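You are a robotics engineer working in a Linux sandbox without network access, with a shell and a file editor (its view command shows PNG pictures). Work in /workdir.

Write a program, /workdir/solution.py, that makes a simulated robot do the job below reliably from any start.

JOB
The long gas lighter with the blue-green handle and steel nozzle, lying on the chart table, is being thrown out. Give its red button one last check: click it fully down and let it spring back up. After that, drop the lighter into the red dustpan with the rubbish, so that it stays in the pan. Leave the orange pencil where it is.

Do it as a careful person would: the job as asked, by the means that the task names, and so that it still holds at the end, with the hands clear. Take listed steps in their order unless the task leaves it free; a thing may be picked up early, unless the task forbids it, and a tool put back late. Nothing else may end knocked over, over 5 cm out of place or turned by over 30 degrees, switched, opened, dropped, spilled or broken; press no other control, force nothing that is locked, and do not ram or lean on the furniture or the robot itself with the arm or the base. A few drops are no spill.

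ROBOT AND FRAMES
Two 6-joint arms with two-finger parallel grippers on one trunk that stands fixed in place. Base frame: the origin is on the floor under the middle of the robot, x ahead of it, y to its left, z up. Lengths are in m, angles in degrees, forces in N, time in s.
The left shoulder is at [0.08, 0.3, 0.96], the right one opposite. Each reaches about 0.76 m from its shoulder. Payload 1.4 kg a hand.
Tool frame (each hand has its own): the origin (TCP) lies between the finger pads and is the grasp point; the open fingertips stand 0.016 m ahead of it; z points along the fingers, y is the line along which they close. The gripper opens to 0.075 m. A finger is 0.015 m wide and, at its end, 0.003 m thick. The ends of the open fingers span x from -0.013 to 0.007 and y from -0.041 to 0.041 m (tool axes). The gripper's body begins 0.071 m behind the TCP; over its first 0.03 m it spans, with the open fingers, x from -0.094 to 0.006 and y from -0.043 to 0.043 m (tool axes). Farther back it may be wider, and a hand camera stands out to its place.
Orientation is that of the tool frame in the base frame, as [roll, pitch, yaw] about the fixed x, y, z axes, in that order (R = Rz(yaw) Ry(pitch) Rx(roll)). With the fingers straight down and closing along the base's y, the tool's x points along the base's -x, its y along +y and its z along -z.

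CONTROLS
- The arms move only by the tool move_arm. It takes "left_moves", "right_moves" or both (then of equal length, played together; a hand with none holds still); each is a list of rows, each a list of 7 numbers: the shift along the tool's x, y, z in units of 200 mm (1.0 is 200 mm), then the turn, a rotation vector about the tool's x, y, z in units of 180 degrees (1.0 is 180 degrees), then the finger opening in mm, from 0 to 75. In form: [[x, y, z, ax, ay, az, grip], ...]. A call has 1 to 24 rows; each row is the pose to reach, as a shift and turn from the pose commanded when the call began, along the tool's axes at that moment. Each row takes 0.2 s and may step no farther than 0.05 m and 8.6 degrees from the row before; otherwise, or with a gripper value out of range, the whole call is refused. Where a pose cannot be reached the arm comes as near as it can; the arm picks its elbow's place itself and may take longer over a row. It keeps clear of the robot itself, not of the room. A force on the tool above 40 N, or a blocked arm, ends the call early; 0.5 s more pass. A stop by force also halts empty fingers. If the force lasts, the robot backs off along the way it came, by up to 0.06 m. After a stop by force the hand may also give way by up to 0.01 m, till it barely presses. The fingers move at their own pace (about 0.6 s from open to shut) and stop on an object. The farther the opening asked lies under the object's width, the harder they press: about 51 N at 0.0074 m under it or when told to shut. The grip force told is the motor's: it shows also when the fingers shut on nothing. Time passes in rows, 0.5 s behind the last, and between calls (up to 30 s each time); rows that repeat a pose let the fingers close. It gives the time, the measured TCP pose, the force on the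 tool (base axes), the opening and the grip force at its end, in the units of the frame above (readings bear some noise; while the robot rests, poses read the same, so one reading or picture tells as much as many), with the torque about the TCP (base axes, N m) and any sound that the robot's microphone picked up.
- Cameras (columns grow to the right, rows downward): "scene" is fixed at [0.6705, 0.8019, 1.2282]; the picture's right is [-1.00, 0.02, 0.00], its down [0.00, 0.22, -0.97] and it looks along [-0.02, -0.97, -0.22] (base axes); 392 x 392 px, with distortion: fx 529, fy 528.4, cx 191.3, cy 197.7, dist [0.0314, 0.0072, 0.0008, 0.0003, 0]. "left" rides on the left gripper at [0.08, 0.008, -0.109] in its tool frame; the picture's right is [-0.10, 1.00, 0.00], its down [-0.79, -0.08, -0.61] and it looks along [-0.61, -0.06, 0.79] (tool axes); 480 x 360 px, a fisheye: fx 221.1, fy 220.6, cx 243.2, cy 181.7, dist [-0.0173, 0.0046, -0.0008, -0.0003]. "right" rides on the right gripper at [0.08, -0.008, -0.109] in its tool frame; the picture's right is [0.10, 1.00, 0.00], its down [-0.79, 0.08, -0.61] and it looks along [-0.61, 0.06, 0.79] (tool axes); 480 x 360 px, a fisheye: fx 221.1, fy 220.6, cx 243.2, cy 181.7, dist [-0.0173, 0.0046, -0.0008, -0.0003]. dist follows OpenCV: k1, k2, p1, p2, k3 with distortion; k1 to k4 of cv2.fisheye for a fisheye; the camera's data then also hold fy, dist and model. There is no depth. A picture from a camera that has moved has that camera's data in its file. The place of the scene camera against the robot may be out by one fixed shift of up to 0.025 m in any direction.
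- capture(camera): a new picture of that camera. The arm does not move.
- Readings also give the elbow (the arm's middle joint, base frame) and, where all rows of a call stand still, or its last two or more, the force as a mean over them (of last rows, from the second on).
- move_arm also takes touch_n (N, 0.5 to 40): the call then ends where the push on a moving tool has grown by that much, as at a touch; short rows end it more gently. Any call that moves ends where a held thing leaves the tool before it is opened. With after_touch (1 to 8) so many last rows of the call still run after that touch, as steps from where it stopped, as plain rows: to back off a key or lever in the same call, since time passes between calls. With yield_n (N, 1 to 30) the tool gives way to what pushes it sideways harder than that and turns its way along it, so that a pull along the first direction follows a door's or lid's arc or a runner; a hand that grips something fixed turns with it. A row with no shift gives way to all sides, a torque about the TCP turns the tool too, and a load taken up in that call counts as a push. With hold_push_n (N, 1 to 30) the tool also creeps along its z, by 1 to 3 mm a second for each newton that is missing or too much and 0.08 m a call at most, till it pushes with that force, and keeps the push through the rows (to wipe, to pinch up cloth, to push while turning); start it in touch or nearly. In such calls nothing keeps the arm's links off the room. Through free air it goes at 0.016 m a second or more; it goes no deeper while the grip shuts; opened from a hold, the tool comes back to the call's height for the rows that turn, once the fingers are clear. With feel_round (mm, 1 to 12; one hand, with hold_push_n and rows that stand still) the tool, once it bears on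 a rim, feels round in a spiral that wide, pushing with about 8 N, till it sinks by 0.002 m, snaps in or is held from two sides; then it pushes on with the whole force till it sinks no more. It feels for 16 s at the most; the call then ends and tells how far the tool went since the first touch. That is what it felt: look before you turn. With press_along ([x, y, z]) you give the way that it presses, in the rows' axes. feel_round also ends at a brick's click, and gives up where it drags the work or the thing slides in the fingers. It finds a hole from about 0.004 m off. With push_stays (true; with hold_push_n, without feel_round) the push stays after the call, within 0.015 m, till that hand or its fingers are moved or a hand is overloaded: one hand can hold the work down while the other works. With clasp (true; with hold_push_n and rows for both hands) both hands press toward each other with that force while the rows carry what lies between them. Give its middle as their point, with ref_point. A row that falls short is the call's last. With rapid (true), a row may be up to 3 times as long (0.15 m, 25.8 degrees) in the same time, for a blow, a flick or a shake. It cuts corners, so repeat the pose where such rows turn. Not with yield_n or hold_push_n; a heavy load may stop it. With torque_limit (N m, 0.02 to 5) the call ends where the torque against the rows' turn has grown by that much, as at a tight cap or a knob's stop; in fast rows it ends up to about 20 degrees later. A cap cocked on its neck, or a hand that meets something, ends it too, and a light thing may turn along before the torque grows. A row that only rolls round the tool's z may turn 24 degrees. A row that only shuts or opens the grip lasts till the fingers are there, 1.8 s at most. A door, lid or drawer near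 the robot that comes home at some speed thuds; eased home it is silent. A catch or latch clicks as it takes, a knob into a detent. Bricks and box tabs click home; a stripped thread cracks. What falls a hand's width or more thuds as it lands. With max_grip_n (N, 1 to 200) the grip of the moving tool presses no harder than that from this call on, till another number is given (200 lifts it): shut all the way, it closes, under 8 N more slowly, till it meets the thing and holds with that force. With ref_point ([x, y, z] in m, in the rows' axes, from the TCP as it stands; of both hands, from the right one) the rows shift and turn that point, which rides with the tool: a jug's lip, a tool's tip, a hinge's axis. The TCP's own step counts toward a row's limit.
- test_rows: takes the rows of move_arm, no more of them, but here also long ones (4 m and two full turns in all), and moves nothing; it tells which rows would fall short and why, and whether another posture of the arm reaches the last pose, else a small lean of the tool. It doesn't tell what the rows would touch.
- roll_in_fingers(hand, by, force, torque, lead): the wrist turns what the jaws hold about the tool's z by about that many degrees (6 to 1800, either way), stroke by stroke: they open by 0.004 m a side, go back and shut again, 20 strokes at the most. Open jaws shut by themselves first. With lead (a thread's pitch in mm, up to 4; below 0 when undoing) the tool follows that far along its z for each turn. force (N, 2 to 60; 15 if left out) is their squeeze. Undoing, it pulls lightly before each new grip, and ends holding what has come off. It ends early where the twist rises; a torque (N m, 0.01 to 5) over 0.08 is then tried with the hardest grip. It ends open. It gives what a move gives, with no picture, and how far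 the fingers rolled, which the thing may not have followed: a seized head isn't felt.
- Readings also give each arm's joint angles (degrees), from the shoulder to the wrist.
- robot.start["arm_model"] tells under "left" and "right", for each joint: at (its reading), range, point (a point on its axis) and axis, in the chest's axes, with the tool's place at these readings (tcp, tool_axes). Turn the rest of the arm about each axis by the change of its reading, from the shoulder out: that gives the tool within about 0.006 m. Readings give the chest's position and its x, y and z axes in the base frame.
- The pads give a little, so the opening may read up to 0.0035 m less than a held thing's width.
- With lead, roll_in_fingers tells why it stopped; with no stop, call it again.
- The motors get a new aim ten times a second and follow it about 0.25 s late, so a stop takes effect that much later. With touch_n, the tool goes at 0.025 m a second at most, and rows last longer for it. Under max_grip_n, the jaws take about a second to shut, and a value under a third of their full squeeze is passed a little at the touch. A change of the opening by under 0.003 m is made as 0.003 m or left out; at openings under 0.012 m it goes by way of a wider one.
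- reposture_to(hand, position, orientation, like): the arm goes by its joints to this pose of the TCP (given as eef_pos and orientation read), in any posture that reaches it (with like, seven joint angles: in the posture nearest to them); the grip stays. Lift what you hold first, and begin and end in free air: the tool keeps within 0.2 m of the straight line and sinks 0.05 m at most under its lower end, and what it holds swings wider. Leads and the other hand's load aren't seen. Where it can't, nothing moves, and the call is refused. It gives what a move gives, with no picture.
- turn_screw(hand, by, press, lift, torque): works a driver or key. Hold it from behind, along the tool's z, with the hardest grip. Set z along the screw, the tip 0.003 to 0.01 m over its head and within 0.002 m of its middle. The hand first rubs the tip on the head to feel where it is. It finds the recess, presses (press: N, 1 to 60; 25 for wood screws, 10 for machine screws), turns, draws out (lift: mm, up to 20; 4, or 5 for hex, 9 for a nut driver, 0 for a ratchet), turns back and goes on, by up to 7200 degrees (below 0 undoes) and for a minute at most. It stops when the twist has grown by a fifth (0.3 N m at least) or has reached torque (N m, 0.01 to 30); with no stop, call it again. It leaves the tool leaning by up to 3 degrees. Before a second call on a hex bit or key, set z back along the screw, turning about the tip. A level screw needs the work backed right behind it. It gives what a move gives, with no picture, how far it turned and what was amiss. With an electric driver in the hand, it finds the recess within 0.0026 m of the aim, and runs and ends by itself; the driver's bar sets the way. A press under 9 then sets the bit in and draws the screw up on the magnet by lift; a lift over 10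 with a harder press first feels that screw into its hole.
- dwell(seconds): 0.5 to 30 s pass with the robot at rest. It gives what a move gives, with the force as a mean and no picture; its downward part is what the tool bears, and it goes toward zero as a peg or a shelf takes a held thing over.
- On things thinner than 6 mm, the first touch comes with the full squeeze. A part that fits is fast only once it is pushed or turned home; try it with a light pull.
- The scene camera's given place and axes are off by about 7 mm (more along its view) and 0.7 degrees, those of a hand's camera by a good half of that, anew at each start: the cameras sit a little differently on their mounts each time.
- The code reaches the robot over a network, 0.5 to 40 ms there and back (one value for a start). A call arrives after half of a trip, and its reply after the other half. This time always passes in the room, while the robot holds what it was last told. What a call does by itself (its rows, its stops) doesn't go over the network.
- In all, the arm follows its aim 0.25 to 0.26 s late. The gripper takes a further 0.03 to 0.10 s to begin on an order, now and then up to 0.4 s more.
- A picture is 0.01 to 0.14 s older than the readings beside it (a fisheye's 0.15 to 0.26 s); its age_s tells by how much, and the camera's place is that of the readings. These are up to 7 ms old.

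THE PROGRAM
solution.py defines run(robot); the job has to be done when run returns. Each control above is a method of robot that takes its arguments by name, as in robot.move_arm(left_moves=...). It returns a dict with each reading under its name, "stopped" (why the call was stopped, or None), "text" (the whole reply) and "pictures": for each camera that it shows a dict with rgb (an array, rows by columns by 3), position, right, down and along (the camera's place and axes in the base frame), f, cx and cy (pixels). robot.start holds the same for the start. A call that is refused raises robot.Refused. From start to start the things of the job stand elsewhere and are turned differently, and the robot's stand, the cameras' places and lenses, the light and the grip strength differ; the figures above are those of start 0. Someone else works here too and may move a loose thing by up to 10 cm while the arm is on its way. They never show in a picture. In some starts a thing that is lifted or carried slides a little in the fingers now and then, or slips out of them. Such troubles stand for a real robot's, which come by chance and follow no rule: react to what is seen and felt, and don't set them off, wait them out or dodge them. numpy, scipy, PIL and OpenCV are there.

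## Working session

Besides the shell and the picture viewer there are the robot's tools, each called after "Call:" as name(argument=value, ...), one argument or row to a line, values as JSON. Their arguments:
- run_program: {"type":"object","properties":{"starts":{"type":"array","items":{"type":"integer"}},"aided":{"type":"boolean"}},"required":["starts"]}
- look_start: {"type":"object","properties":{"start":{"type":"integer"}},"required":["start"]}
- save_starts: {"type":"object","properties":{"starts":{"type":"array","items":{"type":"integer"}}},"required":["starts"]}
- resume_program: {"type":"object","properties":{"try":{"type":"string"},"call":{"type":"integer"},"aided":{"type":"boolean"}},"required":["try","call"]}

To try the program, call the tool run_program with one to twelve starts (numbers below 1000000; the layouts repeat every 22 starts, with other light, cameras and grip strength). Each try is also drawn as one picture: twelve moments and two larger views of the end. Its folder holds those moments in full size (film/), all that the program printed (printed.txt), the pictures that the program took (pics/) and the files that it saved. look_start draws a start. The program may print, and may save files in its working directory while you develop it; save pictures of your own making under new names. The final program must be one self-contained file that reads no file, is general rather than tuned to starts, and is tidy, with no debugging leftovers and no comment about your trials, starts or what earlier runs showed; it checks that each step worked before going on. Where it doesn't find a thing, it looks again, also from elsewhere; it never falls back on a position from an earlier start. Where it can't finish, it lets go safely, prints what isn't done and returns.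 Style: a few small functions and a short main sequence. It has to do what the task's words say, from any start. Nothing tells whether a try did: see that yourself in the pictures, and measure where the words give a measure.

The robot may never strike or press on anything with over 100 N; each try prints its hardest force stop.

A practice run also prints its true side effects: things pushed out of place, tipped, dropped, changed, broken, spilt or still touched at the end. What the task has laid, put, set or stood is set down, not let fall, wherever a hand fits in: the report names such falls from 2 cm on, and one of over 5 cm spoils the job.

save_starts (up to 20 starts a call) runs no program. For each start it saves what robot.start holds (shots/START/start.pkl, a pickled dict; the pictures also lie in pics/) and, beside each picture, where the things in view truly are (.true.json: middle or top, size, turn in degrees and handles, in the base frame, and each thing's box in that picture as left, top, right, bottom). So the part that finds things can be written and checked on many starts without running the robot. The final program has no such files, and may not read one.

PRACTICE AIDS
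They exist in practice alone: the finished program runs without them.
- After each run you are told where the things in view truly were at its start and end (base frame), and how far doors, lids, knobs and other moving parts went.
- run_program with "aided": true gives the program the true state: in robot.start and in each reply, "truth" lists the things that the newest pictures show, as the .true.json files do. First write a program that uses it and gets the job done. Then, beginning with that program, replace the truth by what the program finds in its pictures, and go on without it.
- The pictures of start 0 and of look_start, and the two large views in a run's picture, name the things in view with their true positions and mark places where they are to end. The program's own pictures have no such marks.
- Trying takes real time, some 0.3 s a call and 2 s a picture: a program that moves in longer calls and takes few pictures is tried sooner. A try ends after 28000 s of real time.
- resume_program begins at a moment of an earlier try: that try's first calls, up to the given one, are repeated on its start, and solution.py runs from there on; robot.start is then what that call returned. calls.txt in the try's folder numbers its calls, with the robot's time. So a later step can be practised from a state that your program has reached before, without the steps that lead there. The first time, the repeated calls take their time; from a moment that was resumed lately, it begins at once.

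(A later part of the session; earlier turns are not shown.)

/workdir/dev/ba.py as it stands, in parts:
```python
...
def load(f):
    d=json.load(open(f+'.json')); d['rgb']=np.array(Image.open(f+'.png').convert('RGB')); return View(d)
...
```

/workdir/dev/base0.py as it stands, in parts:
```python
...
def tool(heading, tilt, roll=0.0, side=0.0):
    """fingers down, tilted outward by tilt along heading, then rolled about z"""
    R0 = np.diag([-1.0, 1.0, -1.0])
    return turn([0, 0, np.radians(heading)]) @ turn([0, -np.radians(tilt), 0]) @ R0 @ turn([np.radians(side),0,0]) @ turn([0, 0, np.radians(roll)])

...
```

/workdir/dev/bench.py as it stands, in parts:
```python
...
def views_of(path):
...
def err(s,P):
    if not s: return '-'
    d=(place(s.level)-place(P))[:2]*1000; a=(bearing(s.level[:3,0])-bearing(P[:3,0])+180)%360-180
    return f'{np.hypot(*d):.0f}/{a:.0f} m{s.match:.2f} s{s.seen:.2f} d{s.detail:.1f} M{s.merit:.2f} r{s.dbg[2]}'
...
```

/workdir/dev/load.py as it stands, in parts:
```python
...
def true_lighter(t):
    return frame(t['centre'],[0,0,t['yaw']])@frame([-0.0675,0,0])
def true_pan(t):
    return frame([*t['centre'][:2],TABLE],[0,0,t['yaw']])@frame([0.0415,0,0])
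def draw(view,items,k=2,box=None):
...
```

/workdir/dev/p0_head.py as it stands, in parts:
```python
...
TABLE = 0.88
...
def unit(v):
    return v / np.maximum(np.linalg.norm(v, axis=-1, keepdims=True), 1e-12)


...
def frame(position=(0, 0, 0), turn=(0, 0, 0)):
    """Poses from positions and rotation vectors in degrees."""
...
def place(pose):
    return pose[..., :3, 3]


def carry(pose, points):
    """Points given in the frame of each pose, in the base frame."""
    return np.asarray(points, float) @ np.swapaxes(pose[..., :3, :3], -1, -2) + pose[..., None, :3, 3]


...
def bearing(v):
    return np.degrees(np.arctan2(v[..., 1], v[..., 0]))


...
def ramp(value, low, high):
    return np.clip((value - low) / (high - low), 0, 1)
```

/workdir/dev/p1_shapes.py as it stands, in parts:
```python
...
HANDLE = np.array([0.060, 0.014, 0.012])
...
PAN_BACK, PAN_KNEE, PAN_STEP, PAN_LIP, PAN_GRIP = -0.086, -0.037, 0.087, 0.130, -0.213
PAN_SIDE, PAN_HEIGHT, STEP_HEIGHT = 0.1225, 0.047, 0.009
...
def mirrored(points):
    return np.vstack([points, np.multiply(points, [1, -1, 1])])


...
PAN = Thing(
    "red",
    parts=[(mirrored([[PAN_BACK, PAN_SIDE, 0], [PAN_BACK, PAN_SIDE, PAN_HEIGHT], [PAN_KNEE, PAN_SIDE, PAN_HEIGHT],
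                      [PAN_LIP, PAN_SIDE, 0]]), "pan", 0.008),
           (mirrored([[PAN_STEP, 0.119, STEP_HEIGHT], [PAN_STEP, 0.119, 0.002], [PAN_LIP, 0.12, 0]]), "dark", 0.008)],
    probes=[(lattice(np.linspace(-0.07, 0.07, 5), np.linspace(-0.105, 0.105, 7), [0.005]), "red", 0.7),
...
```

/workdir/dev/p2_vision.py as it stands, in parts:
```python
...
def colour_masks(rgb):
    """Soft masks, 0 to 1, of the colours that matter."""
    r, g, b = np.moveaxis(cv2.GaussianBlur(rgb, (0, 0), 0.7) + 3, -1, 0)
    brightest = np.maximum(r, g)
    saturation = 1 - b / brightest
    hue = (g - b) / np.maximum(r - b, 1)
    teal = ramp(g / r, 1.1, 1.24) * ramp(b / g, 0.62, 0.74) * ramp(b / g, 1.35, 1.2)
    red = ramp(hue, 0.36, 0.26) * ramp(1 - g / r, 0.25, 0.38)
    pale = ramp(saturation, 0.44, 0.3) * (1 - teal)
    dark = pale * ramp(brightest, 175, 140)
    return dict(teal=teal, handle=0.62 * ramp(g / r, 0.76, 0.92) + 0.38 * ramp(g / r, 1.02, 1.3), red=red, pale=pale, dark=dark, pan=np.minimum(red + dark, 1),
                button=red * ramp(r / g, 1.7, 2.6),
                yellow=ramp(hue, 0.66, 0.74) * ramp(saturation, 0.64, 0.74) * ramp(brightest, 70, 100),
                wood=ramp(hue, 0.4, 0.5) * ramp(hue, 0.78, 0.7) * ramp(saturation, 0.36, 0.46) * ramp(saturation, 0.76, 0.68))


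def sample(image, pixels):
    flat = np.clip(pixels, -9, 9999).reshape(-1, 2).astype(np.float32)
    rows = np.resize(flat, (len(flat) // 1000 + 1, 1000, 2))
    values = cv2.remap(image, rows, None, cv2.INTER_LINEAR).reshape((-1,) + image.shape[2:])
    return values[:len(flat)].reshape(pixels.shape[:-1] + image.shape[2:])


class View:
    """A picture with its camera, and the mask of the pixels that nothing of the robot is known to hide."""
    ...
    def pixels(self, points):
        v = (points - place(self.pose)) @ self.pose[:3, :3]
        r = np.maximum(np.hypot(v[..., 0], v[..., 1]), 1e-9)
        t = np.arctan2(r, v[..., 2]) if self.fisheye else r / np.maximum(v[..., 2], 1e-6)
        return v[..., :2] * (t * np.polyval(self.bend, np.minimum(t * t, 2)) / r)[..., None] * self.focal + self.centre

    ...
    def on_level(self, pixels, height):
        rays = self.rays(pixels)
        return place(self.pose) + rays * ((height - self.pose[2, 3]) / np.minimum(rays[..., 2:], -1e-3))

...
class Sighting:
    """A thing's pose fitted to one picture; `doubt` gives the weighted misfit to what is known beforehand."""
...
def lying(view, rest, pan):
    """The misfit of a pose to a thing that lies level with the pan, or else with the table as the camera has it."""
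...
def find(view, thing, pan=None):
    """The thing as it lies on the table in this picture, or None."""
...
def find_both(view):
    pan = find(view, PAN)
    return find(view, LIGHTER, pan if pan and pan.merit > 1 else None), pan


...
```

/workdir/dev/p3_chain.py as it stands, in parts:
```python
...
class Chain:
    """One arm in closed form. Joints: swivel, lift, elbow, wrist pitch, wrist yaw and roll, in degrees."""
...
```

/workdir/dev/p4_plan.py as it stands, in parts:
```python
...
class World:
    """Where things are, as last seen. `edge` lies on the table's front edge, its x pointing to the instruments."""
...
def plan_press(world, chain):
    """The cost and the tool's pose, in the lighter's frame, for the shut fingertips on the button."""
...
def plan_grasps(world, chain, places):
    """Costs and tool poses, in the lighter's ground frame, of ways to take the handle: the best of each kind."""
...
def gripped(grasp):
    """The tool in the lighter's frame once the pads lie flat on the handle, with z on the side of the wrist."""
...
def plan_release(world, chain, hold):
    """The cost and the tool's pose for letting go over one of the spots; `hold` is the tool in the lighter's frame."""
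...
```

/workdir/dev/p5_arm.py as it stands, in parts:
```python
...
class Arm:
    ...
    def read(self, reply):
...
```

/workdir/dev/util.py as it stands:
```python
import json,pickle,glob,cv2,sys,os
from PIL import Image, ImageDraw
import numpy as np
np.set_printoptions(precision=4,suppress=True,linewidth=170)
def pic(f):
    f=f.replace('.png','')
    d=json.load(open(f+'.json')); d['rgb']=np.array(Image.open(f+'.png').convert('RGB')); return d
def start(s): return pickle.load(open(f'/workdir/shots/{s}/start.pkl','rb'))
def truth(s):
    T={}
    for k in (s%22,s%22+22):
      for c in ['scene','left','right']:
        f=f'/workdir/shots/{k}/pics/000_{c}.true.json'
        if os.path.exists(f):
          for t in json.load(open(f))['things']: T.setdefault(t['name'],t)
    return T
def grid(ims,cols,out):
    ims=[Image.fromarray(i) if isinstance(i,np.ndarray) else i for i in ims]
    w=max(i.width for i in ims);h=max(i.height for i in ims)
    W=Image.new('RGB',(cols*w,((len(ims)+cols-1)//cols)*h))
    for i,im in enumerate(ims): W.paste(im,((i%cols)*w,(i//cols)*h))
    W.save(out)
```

View /tmp/z.png

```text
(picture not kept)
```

```bash
cd /workdir/dev && cat > t16.py <<'EOF'
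exec(open('bench.py').read().split("if __name__")[0])
ims=[]
for run,idx in (('008_start3',(8,)),('008_start5',(6,)),('008_start1',(1,))):
    V=views_of(f'/workdir/runs/{run}/log.pkl')
    for i in idx:
        v=V[i]; s=find(v,PAN)
        c=v.pixels(carry(s.pose,[[0,0,0]]))[0].astype(int)
        x0=max(c[0]-100,0); y0=max(c[1]-80,0)
        box=(x0,y0,x0+200,y0+160)
        ims.append(draw(v,[(PAN,s.pose)],3,box))
        m=(np.stack([v.masks['red'],v.masks['dark'],v.masks['pale']*0],-1)*255).astype(np.uint8)
        ims.append(cv2.resize(m[y0:y0+160,x0:x0+200],None,fx=3,fy=3))
grid(ims,2,'/tmp/z.png')
EOF
python t16.py
```

```text
(no output)
```

View /tmp/z.png

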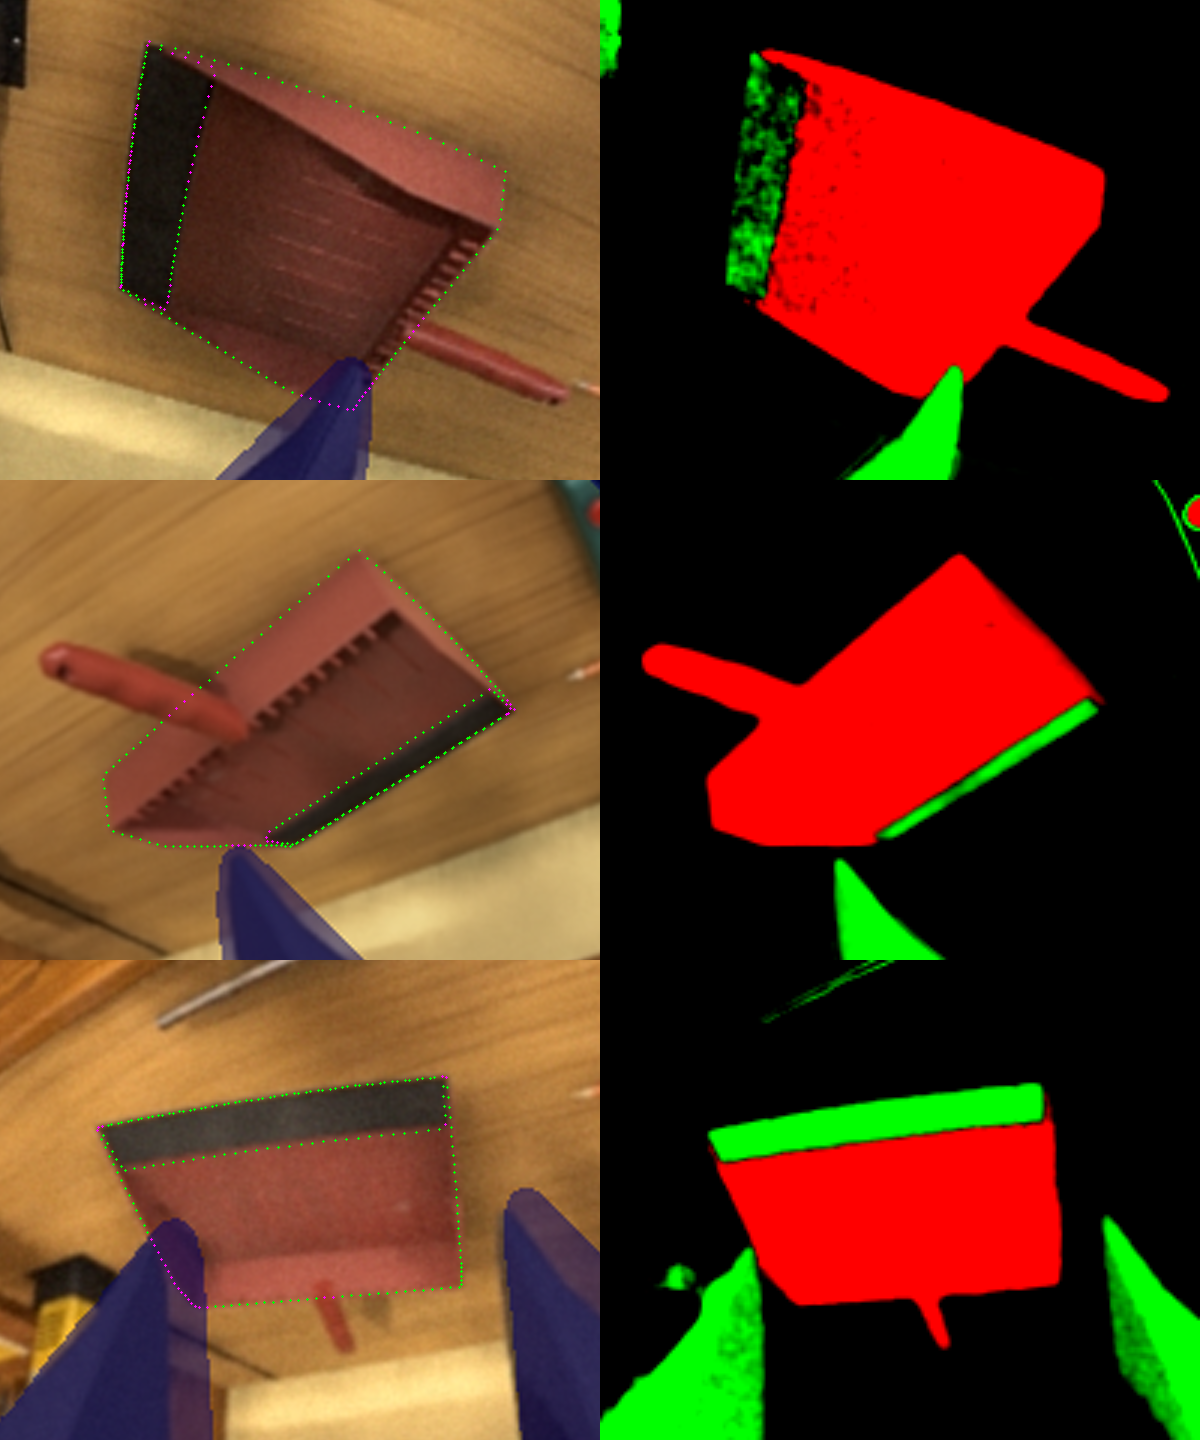

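```bash
cd /workdir/dev && python - <<'EOF'
import re
s=open('p2_vision.py').read()
s=s.replace("    pale = ramp(saturation, 0.44, 0.3) * (1 - teal)\n","    pale = ramp((brightest - b) / (brightest + 15), 0.41, 0.28) * (1 - teal)\n")
open('p2_vision.py','w').write(s)
EOF
cat > t17.py <<'EOF'
exec(open('bench.py').read().split("if __name__")[0])
S=[]
for path in sorted(glob.glob('/workdir/runs/00[78]*/log.pkl')):
    V=[v for v in views_of(path) if v.tool[2,3]>1.1 and v.width==.075][:3]
    for v in V:
        s=find(v,PAN)
        if s and s.seen>.8: S.append(s)
print(len(S))
def ev(step,h,lip,back=PAN_BACK,side=PAN_SIDE,H=PAN_HEIGHT):
    PAN.parts=[(mirrored([[back, side, 0], [back, side, H], [PAN_KNEE, side, H],[lip, side, 0]]), "pan", 0.008),
           (mirrored([[step, 0.119, h], [step, 0.119, 0.002], [lip, 0.12, 0]]), "dark", 0.008)]
    R=[Sighting(s.view,PAN,s.pose,lying(s.view,frame(),None)) for s in S]
    print(step,h,lip,back,side,H,np.mean([r.match for r in R]).round(3),np.min([r.match for r in R]).round(3),np.mean([r.detail for r in R]).round(3))
for step in (.087,.09,.093):
    for h in (.005,.009): ev(step,h,.13)
EOF
python t17.py
cat > t18.py <<'EOF'
exec(open('bench.py').read().split("if __name__")[0])
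def one(s):
    d=start(s); T=truth(s); v=View(d['pictures']['scene'])
    l,p=find_both(v); L,P=true_lighter(T['long gas lighter']),true_pan(T['dustpan'])
    hit=v.on_level(v.centre,TABLE)
    return f"{s} cam {place(v.pose).round(2)} axis {hit[:2].round(2)} L {place(L)[:2].round(2)} P {place(P)[:2].round(2)} | {err(l,L)} | {err(p,P)}"
with mp.Pool(2) as P: print('\n'.join(P.map(one,range(40))))
EOF
python t18.py
```

```text
4
0.087 0.005 0.13 -0.086 0.1225 0.047 0.882 0.798 0.88
0.087 0.009 0.13 -0.086 0.1225 0.047 0.898 0.815 0.896
0.09 0.005 0.13 -0.086 0.1225 0.047 0.822 0.692 0.721
0.09 0.009 0.13 -0.086 0.1225 0.047 0.87 0.683 0.845
0.093 0.005 0.13 -0.086 0.1225 0.047 0.74 0.674 0.496
0.093 0.009 0.13 -0.086 0.1225 0.047 0.865 0.692 0.811
0 cam [0.67 0.8  1.23] axis [ 0.64 -0.73] L [0.49 0.17] P [0.7  0.04] | 6/0 m0.93 s1.00 d1.0 M1.48 r0 | 10/-0 m0.78 s1.00 d0.5 M1.18 r0
1 cam [ 0.76 -0.76  1.39] axis [0.31 0.5 ] L [0.44 0.21] P [ 0.65 -0.02] | 10/0 m0.91 s1.00 d1.0 M1.34 r0 | -
2 cam [ 0.65 -0.82  1.35] axis [0.56 0.3 ] L [0.47 0.11] P [ 0.71 -0.09] | 26/1 m0.92 s1.00 d0.7 M1.32 r0 | 23/0 m0.89 s1.00 d0.9 M1.24 r0
3 cam [-0.06 -1.06  1.27] axis [0.94 0.12] L [ 0.58 -0.19] P [ 0.54 -0.6 ] | 29/4 m0.81 s1.00 d0.0 M1.09 r1 | -
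4 cam [0.82 1.16 1.3 ] axis [ 0.49 -0.59] L [0.58 0.17] P [ 0.66 -0.13] | 10/1 m0.88 s1.00 d1.0 M1.27 r0 | -
5 cam [-0.29  0.91  1.42] axis [0.76 0.28] L [0.38 0.65] P [0.6  0.52] | 19/0 m0.95 s1.00 d1.0 M1.50 r0 | 19/0 m0.82 s1.00 d0.9 M1.26 r0
6 cam [ 0.7  -0.75  1.41] axis [0.52 0.22] L [0.45 0.13] P [ 0.7  -0.11] | 8/-0 m0.90 s1.00 d1.0 M1.31 r0 | 6/0 m0.81 s1.00 d0.7 M1.18 r0
7 cam [ 0.61 -1.14  1.43] axis [0.45 0.41] L [0.41 0.03] P [ 0.65 -0.14] | 24/-0 m0.84 s1.00 d0.8 M1.18 r0 | 25/-0 m0.80 s1.00 d0.7 M1.19 r0
8 cam [ 0.36 -0.73  1.41] axis [0.78 0.32] L [0.61 0.27] P [ 0.71 -0.08] | 14/1 m0.99 s1.00 d0.9 M1.45 r0 | 15/-0 m0.75 s1.00 d0.8 M1.14 r0
9 cam [ 0.65 -0.84  1.37] axis [0.62 0.25] L [0.51 0.1 ] P [ 0.66 -0.19] | 29/-0 m0.75 s1.00 d0.6 M1.10 r0 | 25/0 m0.69 s1.00 d0.5 M1.05 r0
10 cam [ 0.7  -0.77  1.36] axis [0.51 0.4 ] L [0.63 0.3 ] P [0.64 0.  ] | 31/-1 m0.97 s1.00 d0.8 M1.35 r0 | 27/-1 m0.89 s1.00 d0.9 M1.23 r0
11 cam [0.76 1.2  1.25] axis [ 0.34 -0.95] L [0.55 0.26] P [ 0.7  -0.09] | 10/-2 m1.00 s1.00 d1.0 M1.49 r0 | -
12 cam [-0.08 -1.46  1.6 ] axis [0.56 0.23] L [0.39 0.11] P [ 0.56 -0.21] | 78/-1 m0.86 s1.00 d0.8 M1.20 r0 | -
13 cam [ 0.74 -0.78  1.27] axis [0.5 0.6] L [0.55 0.07] P [ 0.73 -0.09] | - | 22/-0 m0.74 s1.00 d0.5 M1.08 r0
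14 cam [0.68 0.78 1.2 ] axis [ 0.48 -0.83] L [0.49 0.16] P [ 0.65 -0.12] | 9/-1 m0.91 s1.00 d0.9 M1.44 r0 | -
15 cam [ 0.71 -0.77  1.33] axis [0.25 0.63] L [0.46 0.2 ] P [ 0.58 -0.03] | 28/-1 m0.81 s1.00 d0.8 M1.28 r0 | -
16 cam [0.87 1.12 1.32] axis [ 0.29 -0.75] L [0.66 0.13] P [ 0.65 -0.17] | 14/-0 m0.98 s1.00 d1.0 M1.49 r0 | 13/-1 m0.66 s1.00 d0.6 M1.01 r0
17 cam [0.74 1.18 1.25] axis [ 0.37 -1.08] L [0.6  0.18] P [ 0.64 -0.06] | 17/3 m1.00 s1.00 d1.0 M1.49 r0 | 25/1 m0.86 s1.00 d0.8 M1.29 r0
18 cam [0.44 0.79 1.42] axis [ 0.45 -0.41] L [0.47 0.1 ] P [ 0.68 -0.16] | 32/0 m0.94 s1.00 d1.0 M1.45 r0 | 33/-0 m0.91 s1.00 d0.9 M1.23 r0
19 cam [ 0.62 -0.77  1.33] axis [0.39 0.25] L [0.42 0.08] P [ 0.56 -0.17] | 25/-1 m0.85 s1.00 d0.8 M1.25 r0 | 25/-1 m0.73 s1.00 d0.5 M1.10 r0
20 cam [ 0.55 -0.8   1.3 ] axis [0.78 0.64] L [0.59 0.19] P [ 0.67 -0.09] | 17/-0 m0.93 s1.00 d0.9 M1.37 r0 | 20/0 m0.70 s1.00 d0.8 M1.09 r0
21 cam [ 0.62 -1.18  1.39] axis [0.4  0.65] L [0.45 0.13] P [ 0.68 -0.09] | - | -
22 cam [-0.1   0.84  1.53] axis [ 0.64 -0.19] L [0.49 0.17] P [0.7  0.04] | - | -
23 cam [ 0.56 -0.83  1.26] axis [0.65 0.88] L [0.44 0.21] P [ 0.65 -0.02] | - | 22/-1 m0.72 s1.00 d0.9 M1.06 r0
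24 cam [0.5  0.81 1.41] axis [ 0.45 -0.24] L [0.47 0.11] P [ 0.71 -0.09] | 26/1 m0.95 s1.00 d1.0 M1.39 r0 | 22/1 m0.89 s0.95 d0.8 M1.31 r0
25 cam [-0.15 -0.99  1.31] axis [0.94 0.02] L [ 0.58 -0.19] P [ 0.54 -0.6 ] | 18/-0 m0.98 s1.00 d0.9 M1.37 r0 | 11/-1 m0.76 s1.00 d0.6 M1.05 r0
26 cam [ 0.66 -0.73  1.4 ] axis [0.54 0.21] L [0.58 0.17] P [ 0.66 -0.13] | 19/-0 m0.91 s1.00 d1.0 M1.44 r0 | 19/-0 m0.89 s0.80 d0.6 M1.12 r0
27 cam [-1.11  1.03  1.5 ] axis [ 0.93 -0.04] L [0.38 0.65] P [0.6  0.52] | 14/-1 m0.78 s1.00 d0.1 M1.11 r2 | 21/-0 m0.73 s1.00 d0.8 M1.03 r0
28 cam [-0.13 -0.92  1.47] axis [0.66 0.18] L [0.45 0.13] P [ 0.7  -0.11] | 9/0 m0.90 s1.00 d1.0 M1.37 r0 | 16/-0 m0.63 s1.00 d0.7 M0.99 r0
29 cam [ 0.59 -0.82  1.25] axis [0.58 0.74] L [0.41 0.03] P [ 0.65 -0.14] | 12/-0 m0.88 s1.00 d0.9 M1.27 r0 | 15/-0 m0.87 s0.63 d0.4 M0.84 r0
30 cam [ 0.61 -0.82  1.24] axis [0.76 0.86] L [0.61 0.27] P [ 0.71 -0.08] | 39/-3 m0.99 s1.00 d1.0 M1.44 r0 | 31/-0 m0.81 s1.00 d0.8 M1.13 r0
31 cam [0.32 0.75 1.43] axis [ 0.52 -0.25] L [0.51 0.1 ] P [ 0.66 -0.19] | 25/1 m0.83 s1.00 d1.0 M1.38 r0 | 29/1 m0.88 s1.00 d0.9 M1.31 r0
32 cam [ 0.59 -0.77  1.39] axis [0.59 0.4 ] L [0.63 0.3 ] P [0.64 0.  ] | 8/-0 m0.97 s1.00 d1.0 M1.43 r0 | 6/1 m0.92 s1.00 d0.9 M1.30 r0
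33 cam [0.18 0.78 1.24] axis [ 0.63 -0.33] L [0.55 0.26] P [ 0.7  -0.09] | 19/0 m0.91 s1.00 d1.0 M1.48 r0 | -
34 cam [ 0.64 -0.83  1.25] axis [0.34 0.49] L [0.39 0.11] P [ 0.56 -0.21] | 3/1 m0.90 s1.00 d0.9 M1.24 r0 | 7/0 m0.80 s0.74 d0.4 M0.87 r0
35 cam [ 0.68 -1.14  1.33] axis [0.54 0.77] L [0.55 0.07] P [ 0.73 -0.09] | - | 19/-1 m0.78 s1.00 d0.7 M1.17 r0
36 cam [0.67 1.13 1.26] axis [ 0.52 -0.99] L [0.49 0.16] P [ 0.65 -0.12] | 14/0 m0.94 s1.00 d1.0 M1.43 r0 | -
37 cam [ 0.59 -0.78  1.34] axis [0.55 0.47] L [0.46 0.2 ] P [ 0.58 -0.03] | 19/-1 m0.94 s1.00 d0.9 M1.39 r0 | 23/-0 m0.72 s1.00 d0.9 M1.13 r0
38 cam [ 0.72 -0.83  1.32] axis [0.54 0.28] L [0.66 0.13] P [ 0.65 -0.17] | 18/0 m0.92 s1.00 d0.9 M1.33 r0 | 14/-0 m0.82 s0.95 d0.7 M1.13 r0
39 cam [0.48 0.78 1.43] axis [ 0.53 -0.28] L [0.6  0.18] P [ 0.64 -0.06] | 28/1 m0.94 s1.00 d1.0 M1.51 r0 | 29/1 m0.89 s1.00 d0.9 M1.32 r0
```

```bash
cd /workdir/dev && cat > t7.py <<'EOF'
exec(open('load.py').read())
import multiprocessing as mp
def world_of(s):
    T=truth(s); w=World(); w.lighter=true_lighter(T['long gas lighter']); w.pan=true_pan(T['dustpan'])
    dr=T['top navigation drawer']; n=-unit(np.array(dr['axis'])); w.edge=frame(np.array(dr['centre'])-n*(.631-.458),[0,0,bearing(n)])
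    w.posts=[np.array(T['portable radio']['centre'])] if 'portable radio' in T else []
    return w
def ypr(P):
    z=P[:3,2]; return f"tilt {np.degrees(np.arccos(-z[2])):.0f}"
d=start(0); C={h:Chain(d['arm_model'][h],np.array(d['chest position'])) for h in('left','right')}
def one(s):
    w=world_of(s); t0=time.time(); line=f'{s:2d} L {place(w.lighter)[:2].round(2)} {bearing(w.lighter[:3,0]):.0f} P {place(w.pan)[:2].round(2)} {bearing(w.pan[:3,0]):.0f} '
    for h,c in C.items():
        cost,P=plan_press(w,c)
        if P is not None: line+=f'press {h[0]} {cost:.1f} {ypr(w.lighter@P)} | '
    for h,c in C.items():
        best=(np.inf,)
        for gc,G in plan_grasps(w,c,(-0.03,0.005,0.035)):
            if gc>best[0]: break
            rc,R=plan_release(w,c,gripped(G))
            if gc+rc<best[0]: best=(gc+rc,gc,G,R,DBG)
        if len(best)>1: line+=(f'\n      {h} total {best[0]:.1f} grasp {best[1]:.1f} {ypr(best[2])} x {best[2][0,3]:.3f} release {ypr(best[3])} spot/pitch/roll/rise {[float(x) for x in best[4]]} {time.time()-t0:.0f}s')
    return line
if __name__=='__main__':
    with mp.Pool(2) as P: print('\n'.join(P.map(one,range(22))))
EOF
python t7.py
```

```text
 0 L [0.49 0.17] -83 P [0.7  0.04] 171 press l 0.2 tilt 8 | press r 2.0 tilt 27 | 
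      left total 3.8 grasp 0.7 tilt 11 x 0.006 release tilt 49 spot/pitch/roll/rise [0.8, -10.0, 50.0, 15.0] 3s
      right total 8.4 grasp 5.2 tilt 38 x 0.039 release tilt 52 spot/pitch/roll/rise [0.8, -10.0, -50.0, 15.0] 4s
 1 L [0.44 0.21] -90 P [ 0.65 -0.02] 162 press l 0.0 tilt 0 | press r 2.0 tilt 25 | 
      left total 3.6 grasp 0.4 tilt 18 x 0.007 release tilt 40 spot/pitch/roll/rise [0.8, -10.0, 40.0, 15.0] 4s
      right total 6.4 grasp 4.2 tilt 38 x 0.039 release tilt 52 spot/pitch/roll/rise [0.8, 0.0, -40.0, 10.0] 4s
 2 L [0.47 0.11] 98 P [ 0.71 -0.09] 88 press l 0.1 tilt 0 | press r 2.4 tilt 25 | 
      left total 5.7 grasp 0.7 tilt 9 x 0.036 release tilt 60 spot/pitch/roll/rise [0.8, 0.0, -60.0, 29.0] 3s
      right total 4.1 grasp 2.6 tilt 37 x 0.001 release tilt 47 spot/pitch/roll/rise [0.8, -10.0, -10.0, 12.0] 4s
 3 L [ 0.58 -0.19] -66 P [ 0.54 -0.6 ] -135 press r 0.8 tilt 13 | 
      right total 3.5 grasp 2.3 tilt 37 x 0.001 release tilt 41 spot/pitch/roll/rise [0.8, 0.0, 20.0, 5.0] 3s
 4 L [0.58 0.17] 101 P [ 0.66 -0.13] -90 press l 0.4 tilt 8 | press r 7.8 tilt 54 | 
      left total 9.1 grasp 1.2 tilt 11 x 0.036 release tilt 68 spot/pitch/roll/rise [3.0, -20.0, 70.0, 24.0] 5s
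 5 L [0.38 0.65] -123 P [0.6  0.52] 62 press l 0.9 tilt 0 | 
      left total 9.8 grasp 1.0 tilt 18 x 0.037 release tilt 43 spot/pitch/roll/rise [6.4, 0.0, 40.0, 16.0] 2s
 6 L [0.45 0.13] -93 P [ 0.7  -0.11] -94 press l 0.1 tilt 6 | press r 1.0 tilt 17 | 
      left total 10.0 grasp 0.9 tilt 27 x 0.002 release tilt 60 spot/pitch/roll/rise [2.7, -30.0, 20.0, 31.0] 5s
      right total 6.4 grasp 2.2 tilt 36 x 0.039 release tilt 52 spot/pitch/roll/rise [2.2, 0.0, 40.0, 14.0] 6s
 7 L [0.41 0.03] -105 P [ 0.65 -0.14] -90 press l 0.2 tilt 6 | press r 0.6 tilt 6 | 
      left total 6.9 grasp 0.9 tilt 27 x 0.002 release tilt 58 spot/pitch/roll/rise [2.0, -30.0, 10.0, 29.0] 6s
      right total 3.9 grasp 2.2 tilt 36 x 0.039 release tilt 46 spot/pitch/roll/rise [0.8, 0.0, 30.0, 11.0] 7s
 8 L [0.61 0.27] 169 P [ 0.71 -0.08] -31 press l 1.1 tilt 8 | 
      left total 29.2 grasp 1.5 tilt 27 x 0.038 release tilt 68 spot/pitch/roll/rise [12.6, -10.0, -70.0, 67.0] 1s
 9 L [0.51 0.1 ] 99 P [ 0.66 -0.19] -173 press l 0.2 tilt 6 | press r 3.0 tilt 31 | 
      left total 6.8 grasp 0.8 tilt 9 x 0.036 release tilt 60 spot/pitch/roll/rise [1.5, 0.0, 60.0, 26.0] 3s
      right total 8.6 grasp 4.4 tilt 38 x -0.034 release tilt 37 spot/pitch/roll/rise [4.0, 0.0, 10.0, 7.0] 4s
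10 L [0.63 0.3 ] -148 P [0.64 0.  ] 90 press l 1.2 tilt 13 | 
      left total 5.4 grasp 1.6 tilt 28 x 0.008 release tilt 47 spot/pitch/roll/rise [2.0, 0.0, -40.0, 12.0] 1s
11 L [0.55 0.26] 163 P [ 0.7  -0.09] -90 press l 0.9 tilt 6 | press r 8.3 tilt 55 | 
      left total 17.2 grasp 1.3 tilt 18 x -0.028 release tilt 75 spot/pitch/roll/rise [4.2, 10.0, -70.0, 61.0] 2s
12 L [0.39 0.11] -90 P [ 0.56 -0.21] -90 press l 0.1 tilt 0 | press r 0.4 tilt 8 | 
      left total 5.1 grasp 0.9 tilt 27 x 0.002 release tilt 57 spot/pitch/roll/rise [0.8, -30.0, 0.0, 28.0] 6s
      right total 1.8 grasp 0.9 tilt 27 x 0.008 release tilt 29 spot/pitch/roll/rise [0.8, 0.0, 10.0, 3.0] 7s
13 L [0.55 0.07] -83 P [ 0.73 -0.09] -90 press l 1.3 tilt 18 | press r 1.5 tilt 24 | 
      left total 11.7 grasp 2.4 tilt 36 x -0.034 release tilt 56 spot/pitch/roll/rise [2.3, -20.0, 0.0, 48.0] 3s
      right total 10.1 grasp 4.5 tilt 38 x 0.039 release tilt 59 spot/pitch/roll/rise [2.0, 10.0, 40.0, 29.0] 4s
14 L [0.49 0.16] -90 P [ 0.65 -0.12] -91 press l 0.2 tilt 6 | press r 2.0 tilt 25 | 
      left total 5.1 grasp 0.9 tilt 27 x 0.002 release tilt 57 spot/pitch/roll/rise [0.8, -30.0, 0.0, 28.0] 6s
      right total 5.4 grasp 4.2 tilt 38 x 0.039 release tilt 41 spot/pitch/roll/rise [0.8, 0.0, 20.0, 4.0] 6s
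15 L [0.46 0.2 ] 128 P [ 0.58 -0.03] 160 press l 0.3 tilt 0 | press r 3.6 tilt 36 | 
      left total 2.2 grasp 0.7 tilt 9 x 0.036 release tilt 31 spot/pitch/roll/rise [0.8, 0.0, 30.0, 11.0] 2s
16 L [0.66 0.13] 152 P [ 0.65 -0.17] -30 press l 2.2 tilt 24 | press r 7.4 tilt 54 | 
      left total 29.6 grasp 2.2 tilt 36 x 0.039 release tilt 71 spot/pitch/roll/rise [7.8, -20.0, 80.0, 66.0] 1s
17 L [0.6  0.18] 165 P [ 0.64 -0.06] 33 press l 1.4 tilt 12 | press r 5.9 tilt 48 | 
      left total 7.5 grasp 2.2 tilt 36 x 0.039 release tilt 59 spot/pitch/roll/rise [2.0, 0.0, -50.0, 25.0] 1s
18 L [0.47 0.1 ] -90 P [ 0.68 -0.16] -82 press l 0.2 tilt 8 | press r 1.1 tilt 18 | 
      left total 13.3 grasp 2.4 tilt 36 x -0.034 release tilt 57 spot/pitch/roll/rise [2.3, -20.0, -10.0, 53.0] 5s
      right total 4.1 grasp 2.2 tilt 36 x 0.039 release tilt 46 spot/pitch/roll/rise [0.8, 0.0, 30.0, 11.0] 5s
19 L [0.42 0.08] -90 P [ 0.56 -0.17] -90 press l 0.1 tilt 6 | press r 0.5 tilt 8 | 
      left total 3.3 grasp 1.7 tilt 36 x 0.001 release tilt 46 spot/pitch/roll/rise [0.8, -10.0, 0.0, 10.0] 4s
      right total 1.8 grasp 0.9 tilt 27 x 0.008 release tilt 29 spot/pitch/roll/rise [0.8, 0.0, 10.0, 3.0] 5s
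20 L [0.59 0.19] 132 P [ 0.67 -0.09] -163 press l 0.5 tilt 8 | press r 7.9 tilt 54 | 
      left total 3.9 grasp 1.0 tilt 18 x 0.037 release tilt 49 spot/pitch/roll/rise [0.8, -10.0, 50.0, 15.0] 1s
21 L [0.45 0.13] 36 P [ 0.68 -0.09] 94 press l 0.1 tilt 6 | press r 3.4 tilt 31 | 
      left total 3.4 grasp 0.1 tilt 9 x 0.004 release tilt 51 spot/pitch/roll/rise [0.8, 0.0, -50.0, 16.0] 3s
      right total 2.9 grasp 1.7 tilt 36 x 0.001 release tilt 37 spot/pitch/roll/rise [0.8, 0.0, -10.0, 3.0] 4s
```

```bash
cd /workdir/dev && cat > t19.py <<'EOF'
exec(open('t7.py').read().split("d=start(0)")[0])
ims=[]
names=set()
for s in range(22):
    T=truth(s); w=world_of(s)
    im=np.full((260,300,3),255,np.uint8)
    c=(place(w.pan)+place(w.lighter))/2
    def px(p): return np.stack([150-(p[...,1]-c[1])*330,130-(p[...,0]-c[0])*330],-1).round().astype(np.int32)
    for n,t in T.items():
        if 'centre' in t and 'size' in t and abs(t['centre'][2]-t['size'][2]/2-TABLE)<0.02:
            names.add(n)
            P=frame(t['centre'],[0,0,t.get('yaw',0)]); h=np.array(t['size'])/2
            col={'dustpan':(200,0,0),'long gas lighter':(0,130,130),'portable radio':(200,200,0)}.get(n,(255,128,0) if 'pencil' in n else (120,120,120))
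            cv2.polylines(im,[px(carry(P,np.array([[1,1,0],[1,-1,0],[-1,-1,0],[-1,1,0]])*h))],True,col,1)
    cv2.fillPoly(im,[px(carry(w.lighter,np.array([[1,1,0],[1,-1,0],[-1,-1,0],[-1,1,0]])*HANDLE))],(0,130,130))
    cv2.polylines(im,[px(carry(w.pan,np.array([[PAN_LIP,PAN_SIDE,0],[PAN_LIP,-PAN_SIDE,0]])))],False,(0,0,0),3)
    cv2.polylines(im,[px(carry(w.edge,np.array([[0,-1,0],[0,1,0]])))],False,(120,60,0),1)
    for sh in (.3,-.3): cv2.circle(im,tuple(px(np.array([.08,sh,0])).tolist()),int(.6*330),(180,180,255),1)
    cv2.putText(im,str(s),(4,16),0,.6,(0,0,0)); cv2.rectangle(im,(0,0),(299,259),(0,0,0))
    ims.append(im)
print(names)
grid(ims,6,'/tmp/z.png')
EOF
python t19.py
```

```text
{'chart pencil', 'portable radio', 'dustpan', 'long gas lighter'}
```

View /tmp/z.png

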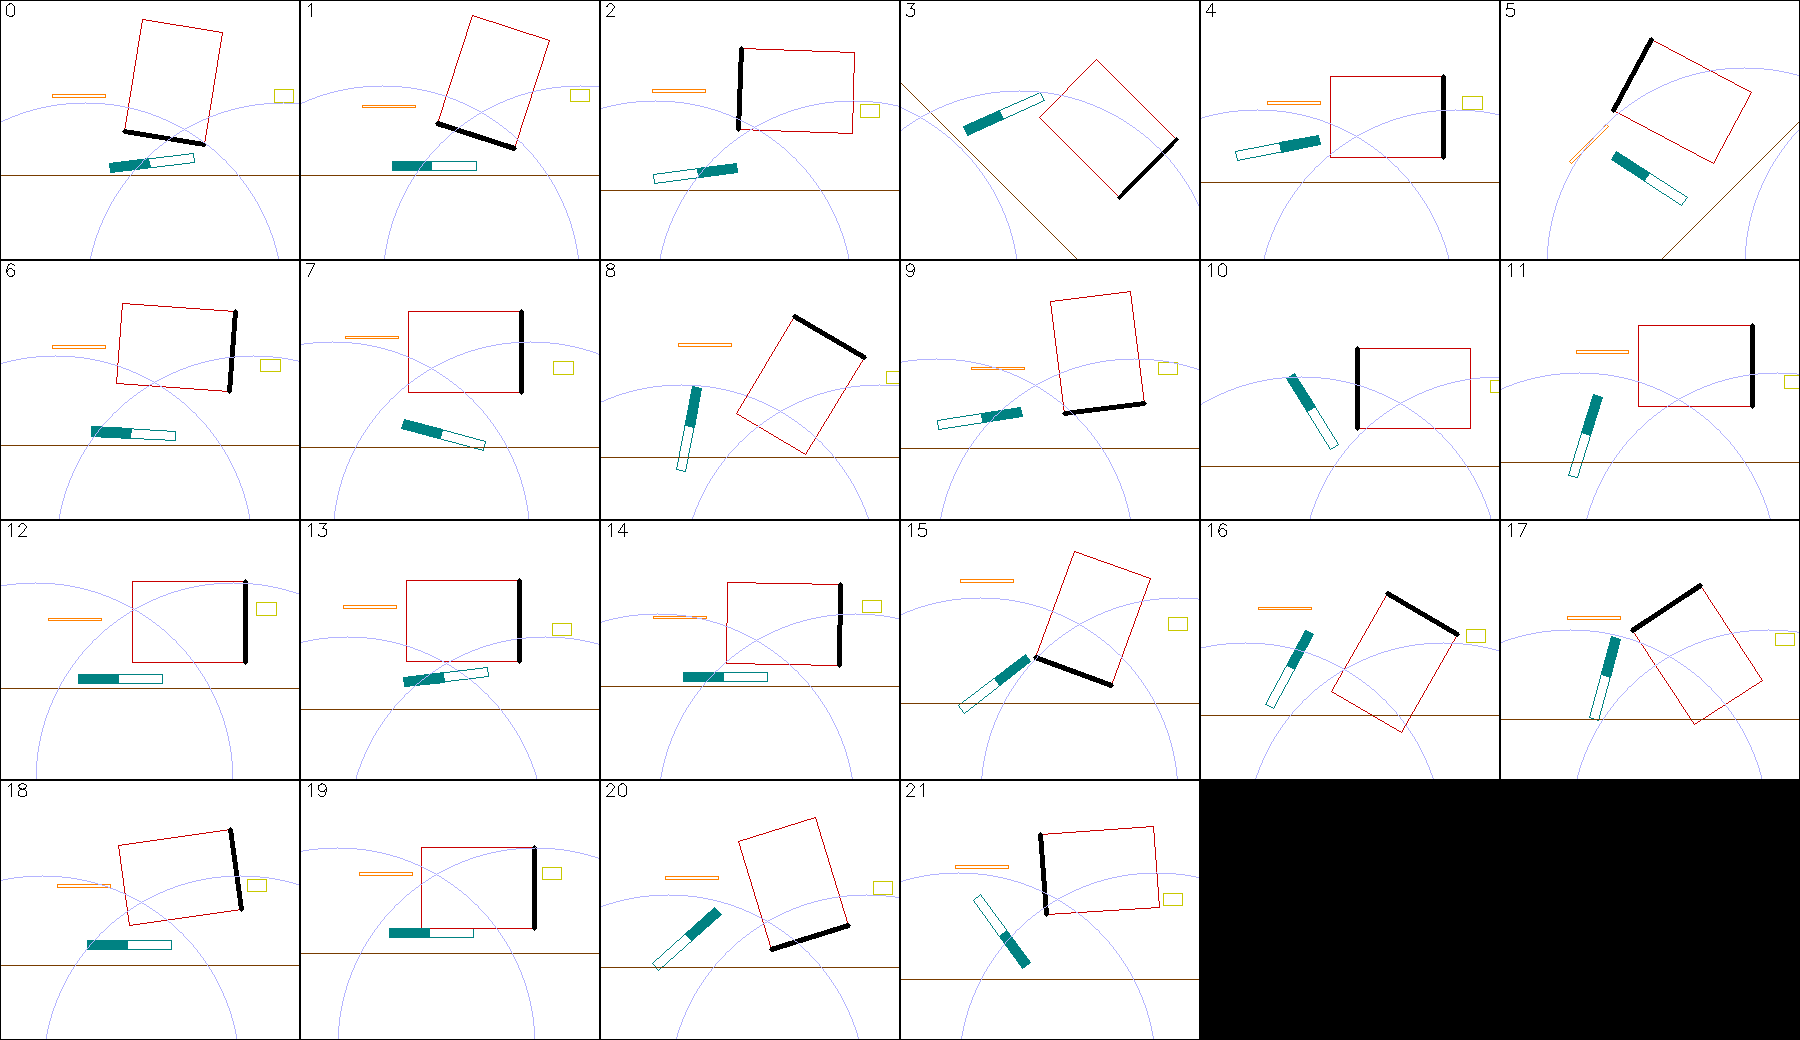

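```bash
cd /workdir/dev && cat > t20.py <<'EOF'
exec(open('bench.py').read().split("if __name__")[0])
ims=[]
xs=np.arange(1.05,0.2,-0.003); ys=np.arange(0.75,-0.75,-0.003)
G=np.stack([*np.meshgrid(xs,ys,indexing='ij'),np.full((len(xs),len(ys)),TABLE)],-1)
for run,idx in (('007_start0',(1,3)),('008_start1',(1,3)),('008_start3',(1,8)),('008_start4',(1,3)),('008_start5',(6,8)),('008_start6',(1,3))):
    V=views_of(f'/workdir/runs/{run}/log.pkl')
    for i in idx:
        v=V[i]; u=v.pixels(G)
        ims.append((sample(v.rgb,u)*sample(v.clear,u)[...,None]).astype(np.uint8))
grid(ims,4,'/tmp/z.png')
EOF
python t20.py; python - <<'EOF'
import pickle
L=pickle.load(open('/workdir/runs/008_start1/log.pkl','rb'))
seen={}
for e in L:
    if e[0]=='read':
        for t in e[2].get('truth',[]): seen[t['name']]=t
for n,t in seen.items(): print({k:v for k,v in t.items() if k not in('box',)})
EOF
```

```text
{'name': 'lighter button', 'centre': [0.666, 0.0, 0.913], 'handles': [[0.666, 0.0, 0.915]], 'moves': 'slides', 'axis': [-0.01, 0.0, -1.0], 'now': -0.0, 'shut_open': [0.0, 0.003]}
{'name': 'long gas lighter', 'centre': [0.639, -0.017, 0.896], 'size': [0.255, 0.028, 0.024], 'yaw': -148.0, 'tilt': 0, 'foot_top_z': [0.883, 0.909], 'handles': [[0.704, 0.024, 0.895]]}
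{'name': 'dustpan', 'centre': [0.692, -0.035, 0.912], 'size': [0.343, 0.245, 0.064], 'yaw': 162.0, 'tilt': 0, 'foot_top_z': [0.88, 0.944], 'handles': [[0.804, -0.073, 0.929]]}
{'name': 'pilot book door latch', 'centre': [0.405, -0.158, 0.84], 'handles': [[0.402, -0.158, 0.84]], 'moves': 'turns', 'axis': [1.0, 0.0, 0.0], 'pivot': [0.43, -0.158, 0.84], 'now': 0.0, 'shut_open': [0.0, 90.0]}
{'name': 'chart pencil', 'centre': [0.616, 0.28, 0.884], 'size': [0.16, 0.008, 0.008], 'yaw': -90.0, 'tilt': 1, 'foot_top_z': [0.88, 0.888]}
{'name': 'portable radio', 'centre': [0.65, -0.3, 1.015], 'size': [0.058, 0.038, 0.24], 'yaw': -90.0, 'tilt': 0, 'foot_top_z': [0.895, 1.135]}
{'name': 'top navigation drawer', 'centre': [0.581, 0.11, 0.724], 'handles': [[0.389, 0.11, 0.747]], 'moves': 'slides', 'axis': [-1.0, 0.0, 0.0], 'now': 0.0, 'shut_open': [0.0, 0.336]}
{'name': 'pilot book door', 'centre': [0.421, -0.239, 0.476], 'handles': [[0.389, -0.096, 0.74]], 'moves': 'turns', 'axis': [0.0, 0.0, 1.0], 'pivot': [0.414, -0.412, 0.121], 'now': 0.0, 'shut_open': [0.0, 105.0]}
{'name': 'harbour chart', 'centre': [0.6, 0.64, 0.88], 'corners': [[0.761, 0.438, 0.881], [0.739, 0.858, 0.88], [0.439, 0.842, 0.88], [0.461, 0.422, 0.88]], 'top_z': 0.881, 'own_corners': [[0.439, 0.842, 0.88], [0.461, 0.422, 0.88], [0.761, 0.438, 0.881], [0.739, 0.858, 0.88]], 'lies_open': 1.0}
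{'name': 'plotter mark button', 'centre': [0.793, 0.165, 1.15], 'handles': [[0.789, 0.165, 1.15]], 'moves': 'slides', 'axis': [1.0, 0.0, 0.0], 'now': -0.0, 'shut_open': [0.0, 0.003]}
{'name': 'plotter clear button', 'centre': [0.793, 0.09, 1.15], 'handles': [[0.789, 0.09, 1.15]], 'moves': 'slides', 'axis': [1.0, 0.0, 0.0], 'now': -0.0, 'shut_open': [0.0, 0.003]}
{'name': 'plotter power button', 'centre': [0.793, 0.24, 1.15], 'handles': [[0.789, 0.24, 1.15]], 'moves': 'slides', 'axis': [1.0, 0.0, 0.0], 'now': -0.0, 'shut_open': [0.0, 0.003]}
{'name': 'echo sounder switch', 'centre': [0.785, -0.185, 1.199], 'handles': [[0.779, -0.185, 1.196]], 'moves': 'turns', 'axis': [0.0, 1.0, 0.0], 'pivot': [0.798, -0.185, 1.205], 'now': -24.0, 'shut_open': [-24.0, 24.0]}
{'name': 'shoal depth knob', 'centre': [0.789, -0.295, 1.195], 'handles': [[0.781, -0.295, 1.195]], 'moves': 'turns', 'axis': [1.0, 0.0, 0.0], 'pivot': [0.8, -0.295, 1.195], 'now': 0.0, 'shut_open': [0.0, 150.0]}
{'name': 'third navigation drawer', 'centre': [0.581, 0.11, 0.543], 'handles': [[0.389, 0.11, 0.566]], 'moves': 'slides', 'axis': [-1.0, 0.0, 0.0], 'now': 0.0, 'shut_open': [0.0, 0.336]}
{'name': 'anchor watch knob', 'centre': [0.789, -0.018, 1.28], 'handles': [[0.781, -0.018, 1.28]], 'moves': 'turns', 'axis': [1.0, 0.0, 0.0], 'pivot': [0.8, -0.018, 1.28], 'now': 0.0, 'shut_open': [0.0, 150.0]}
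```

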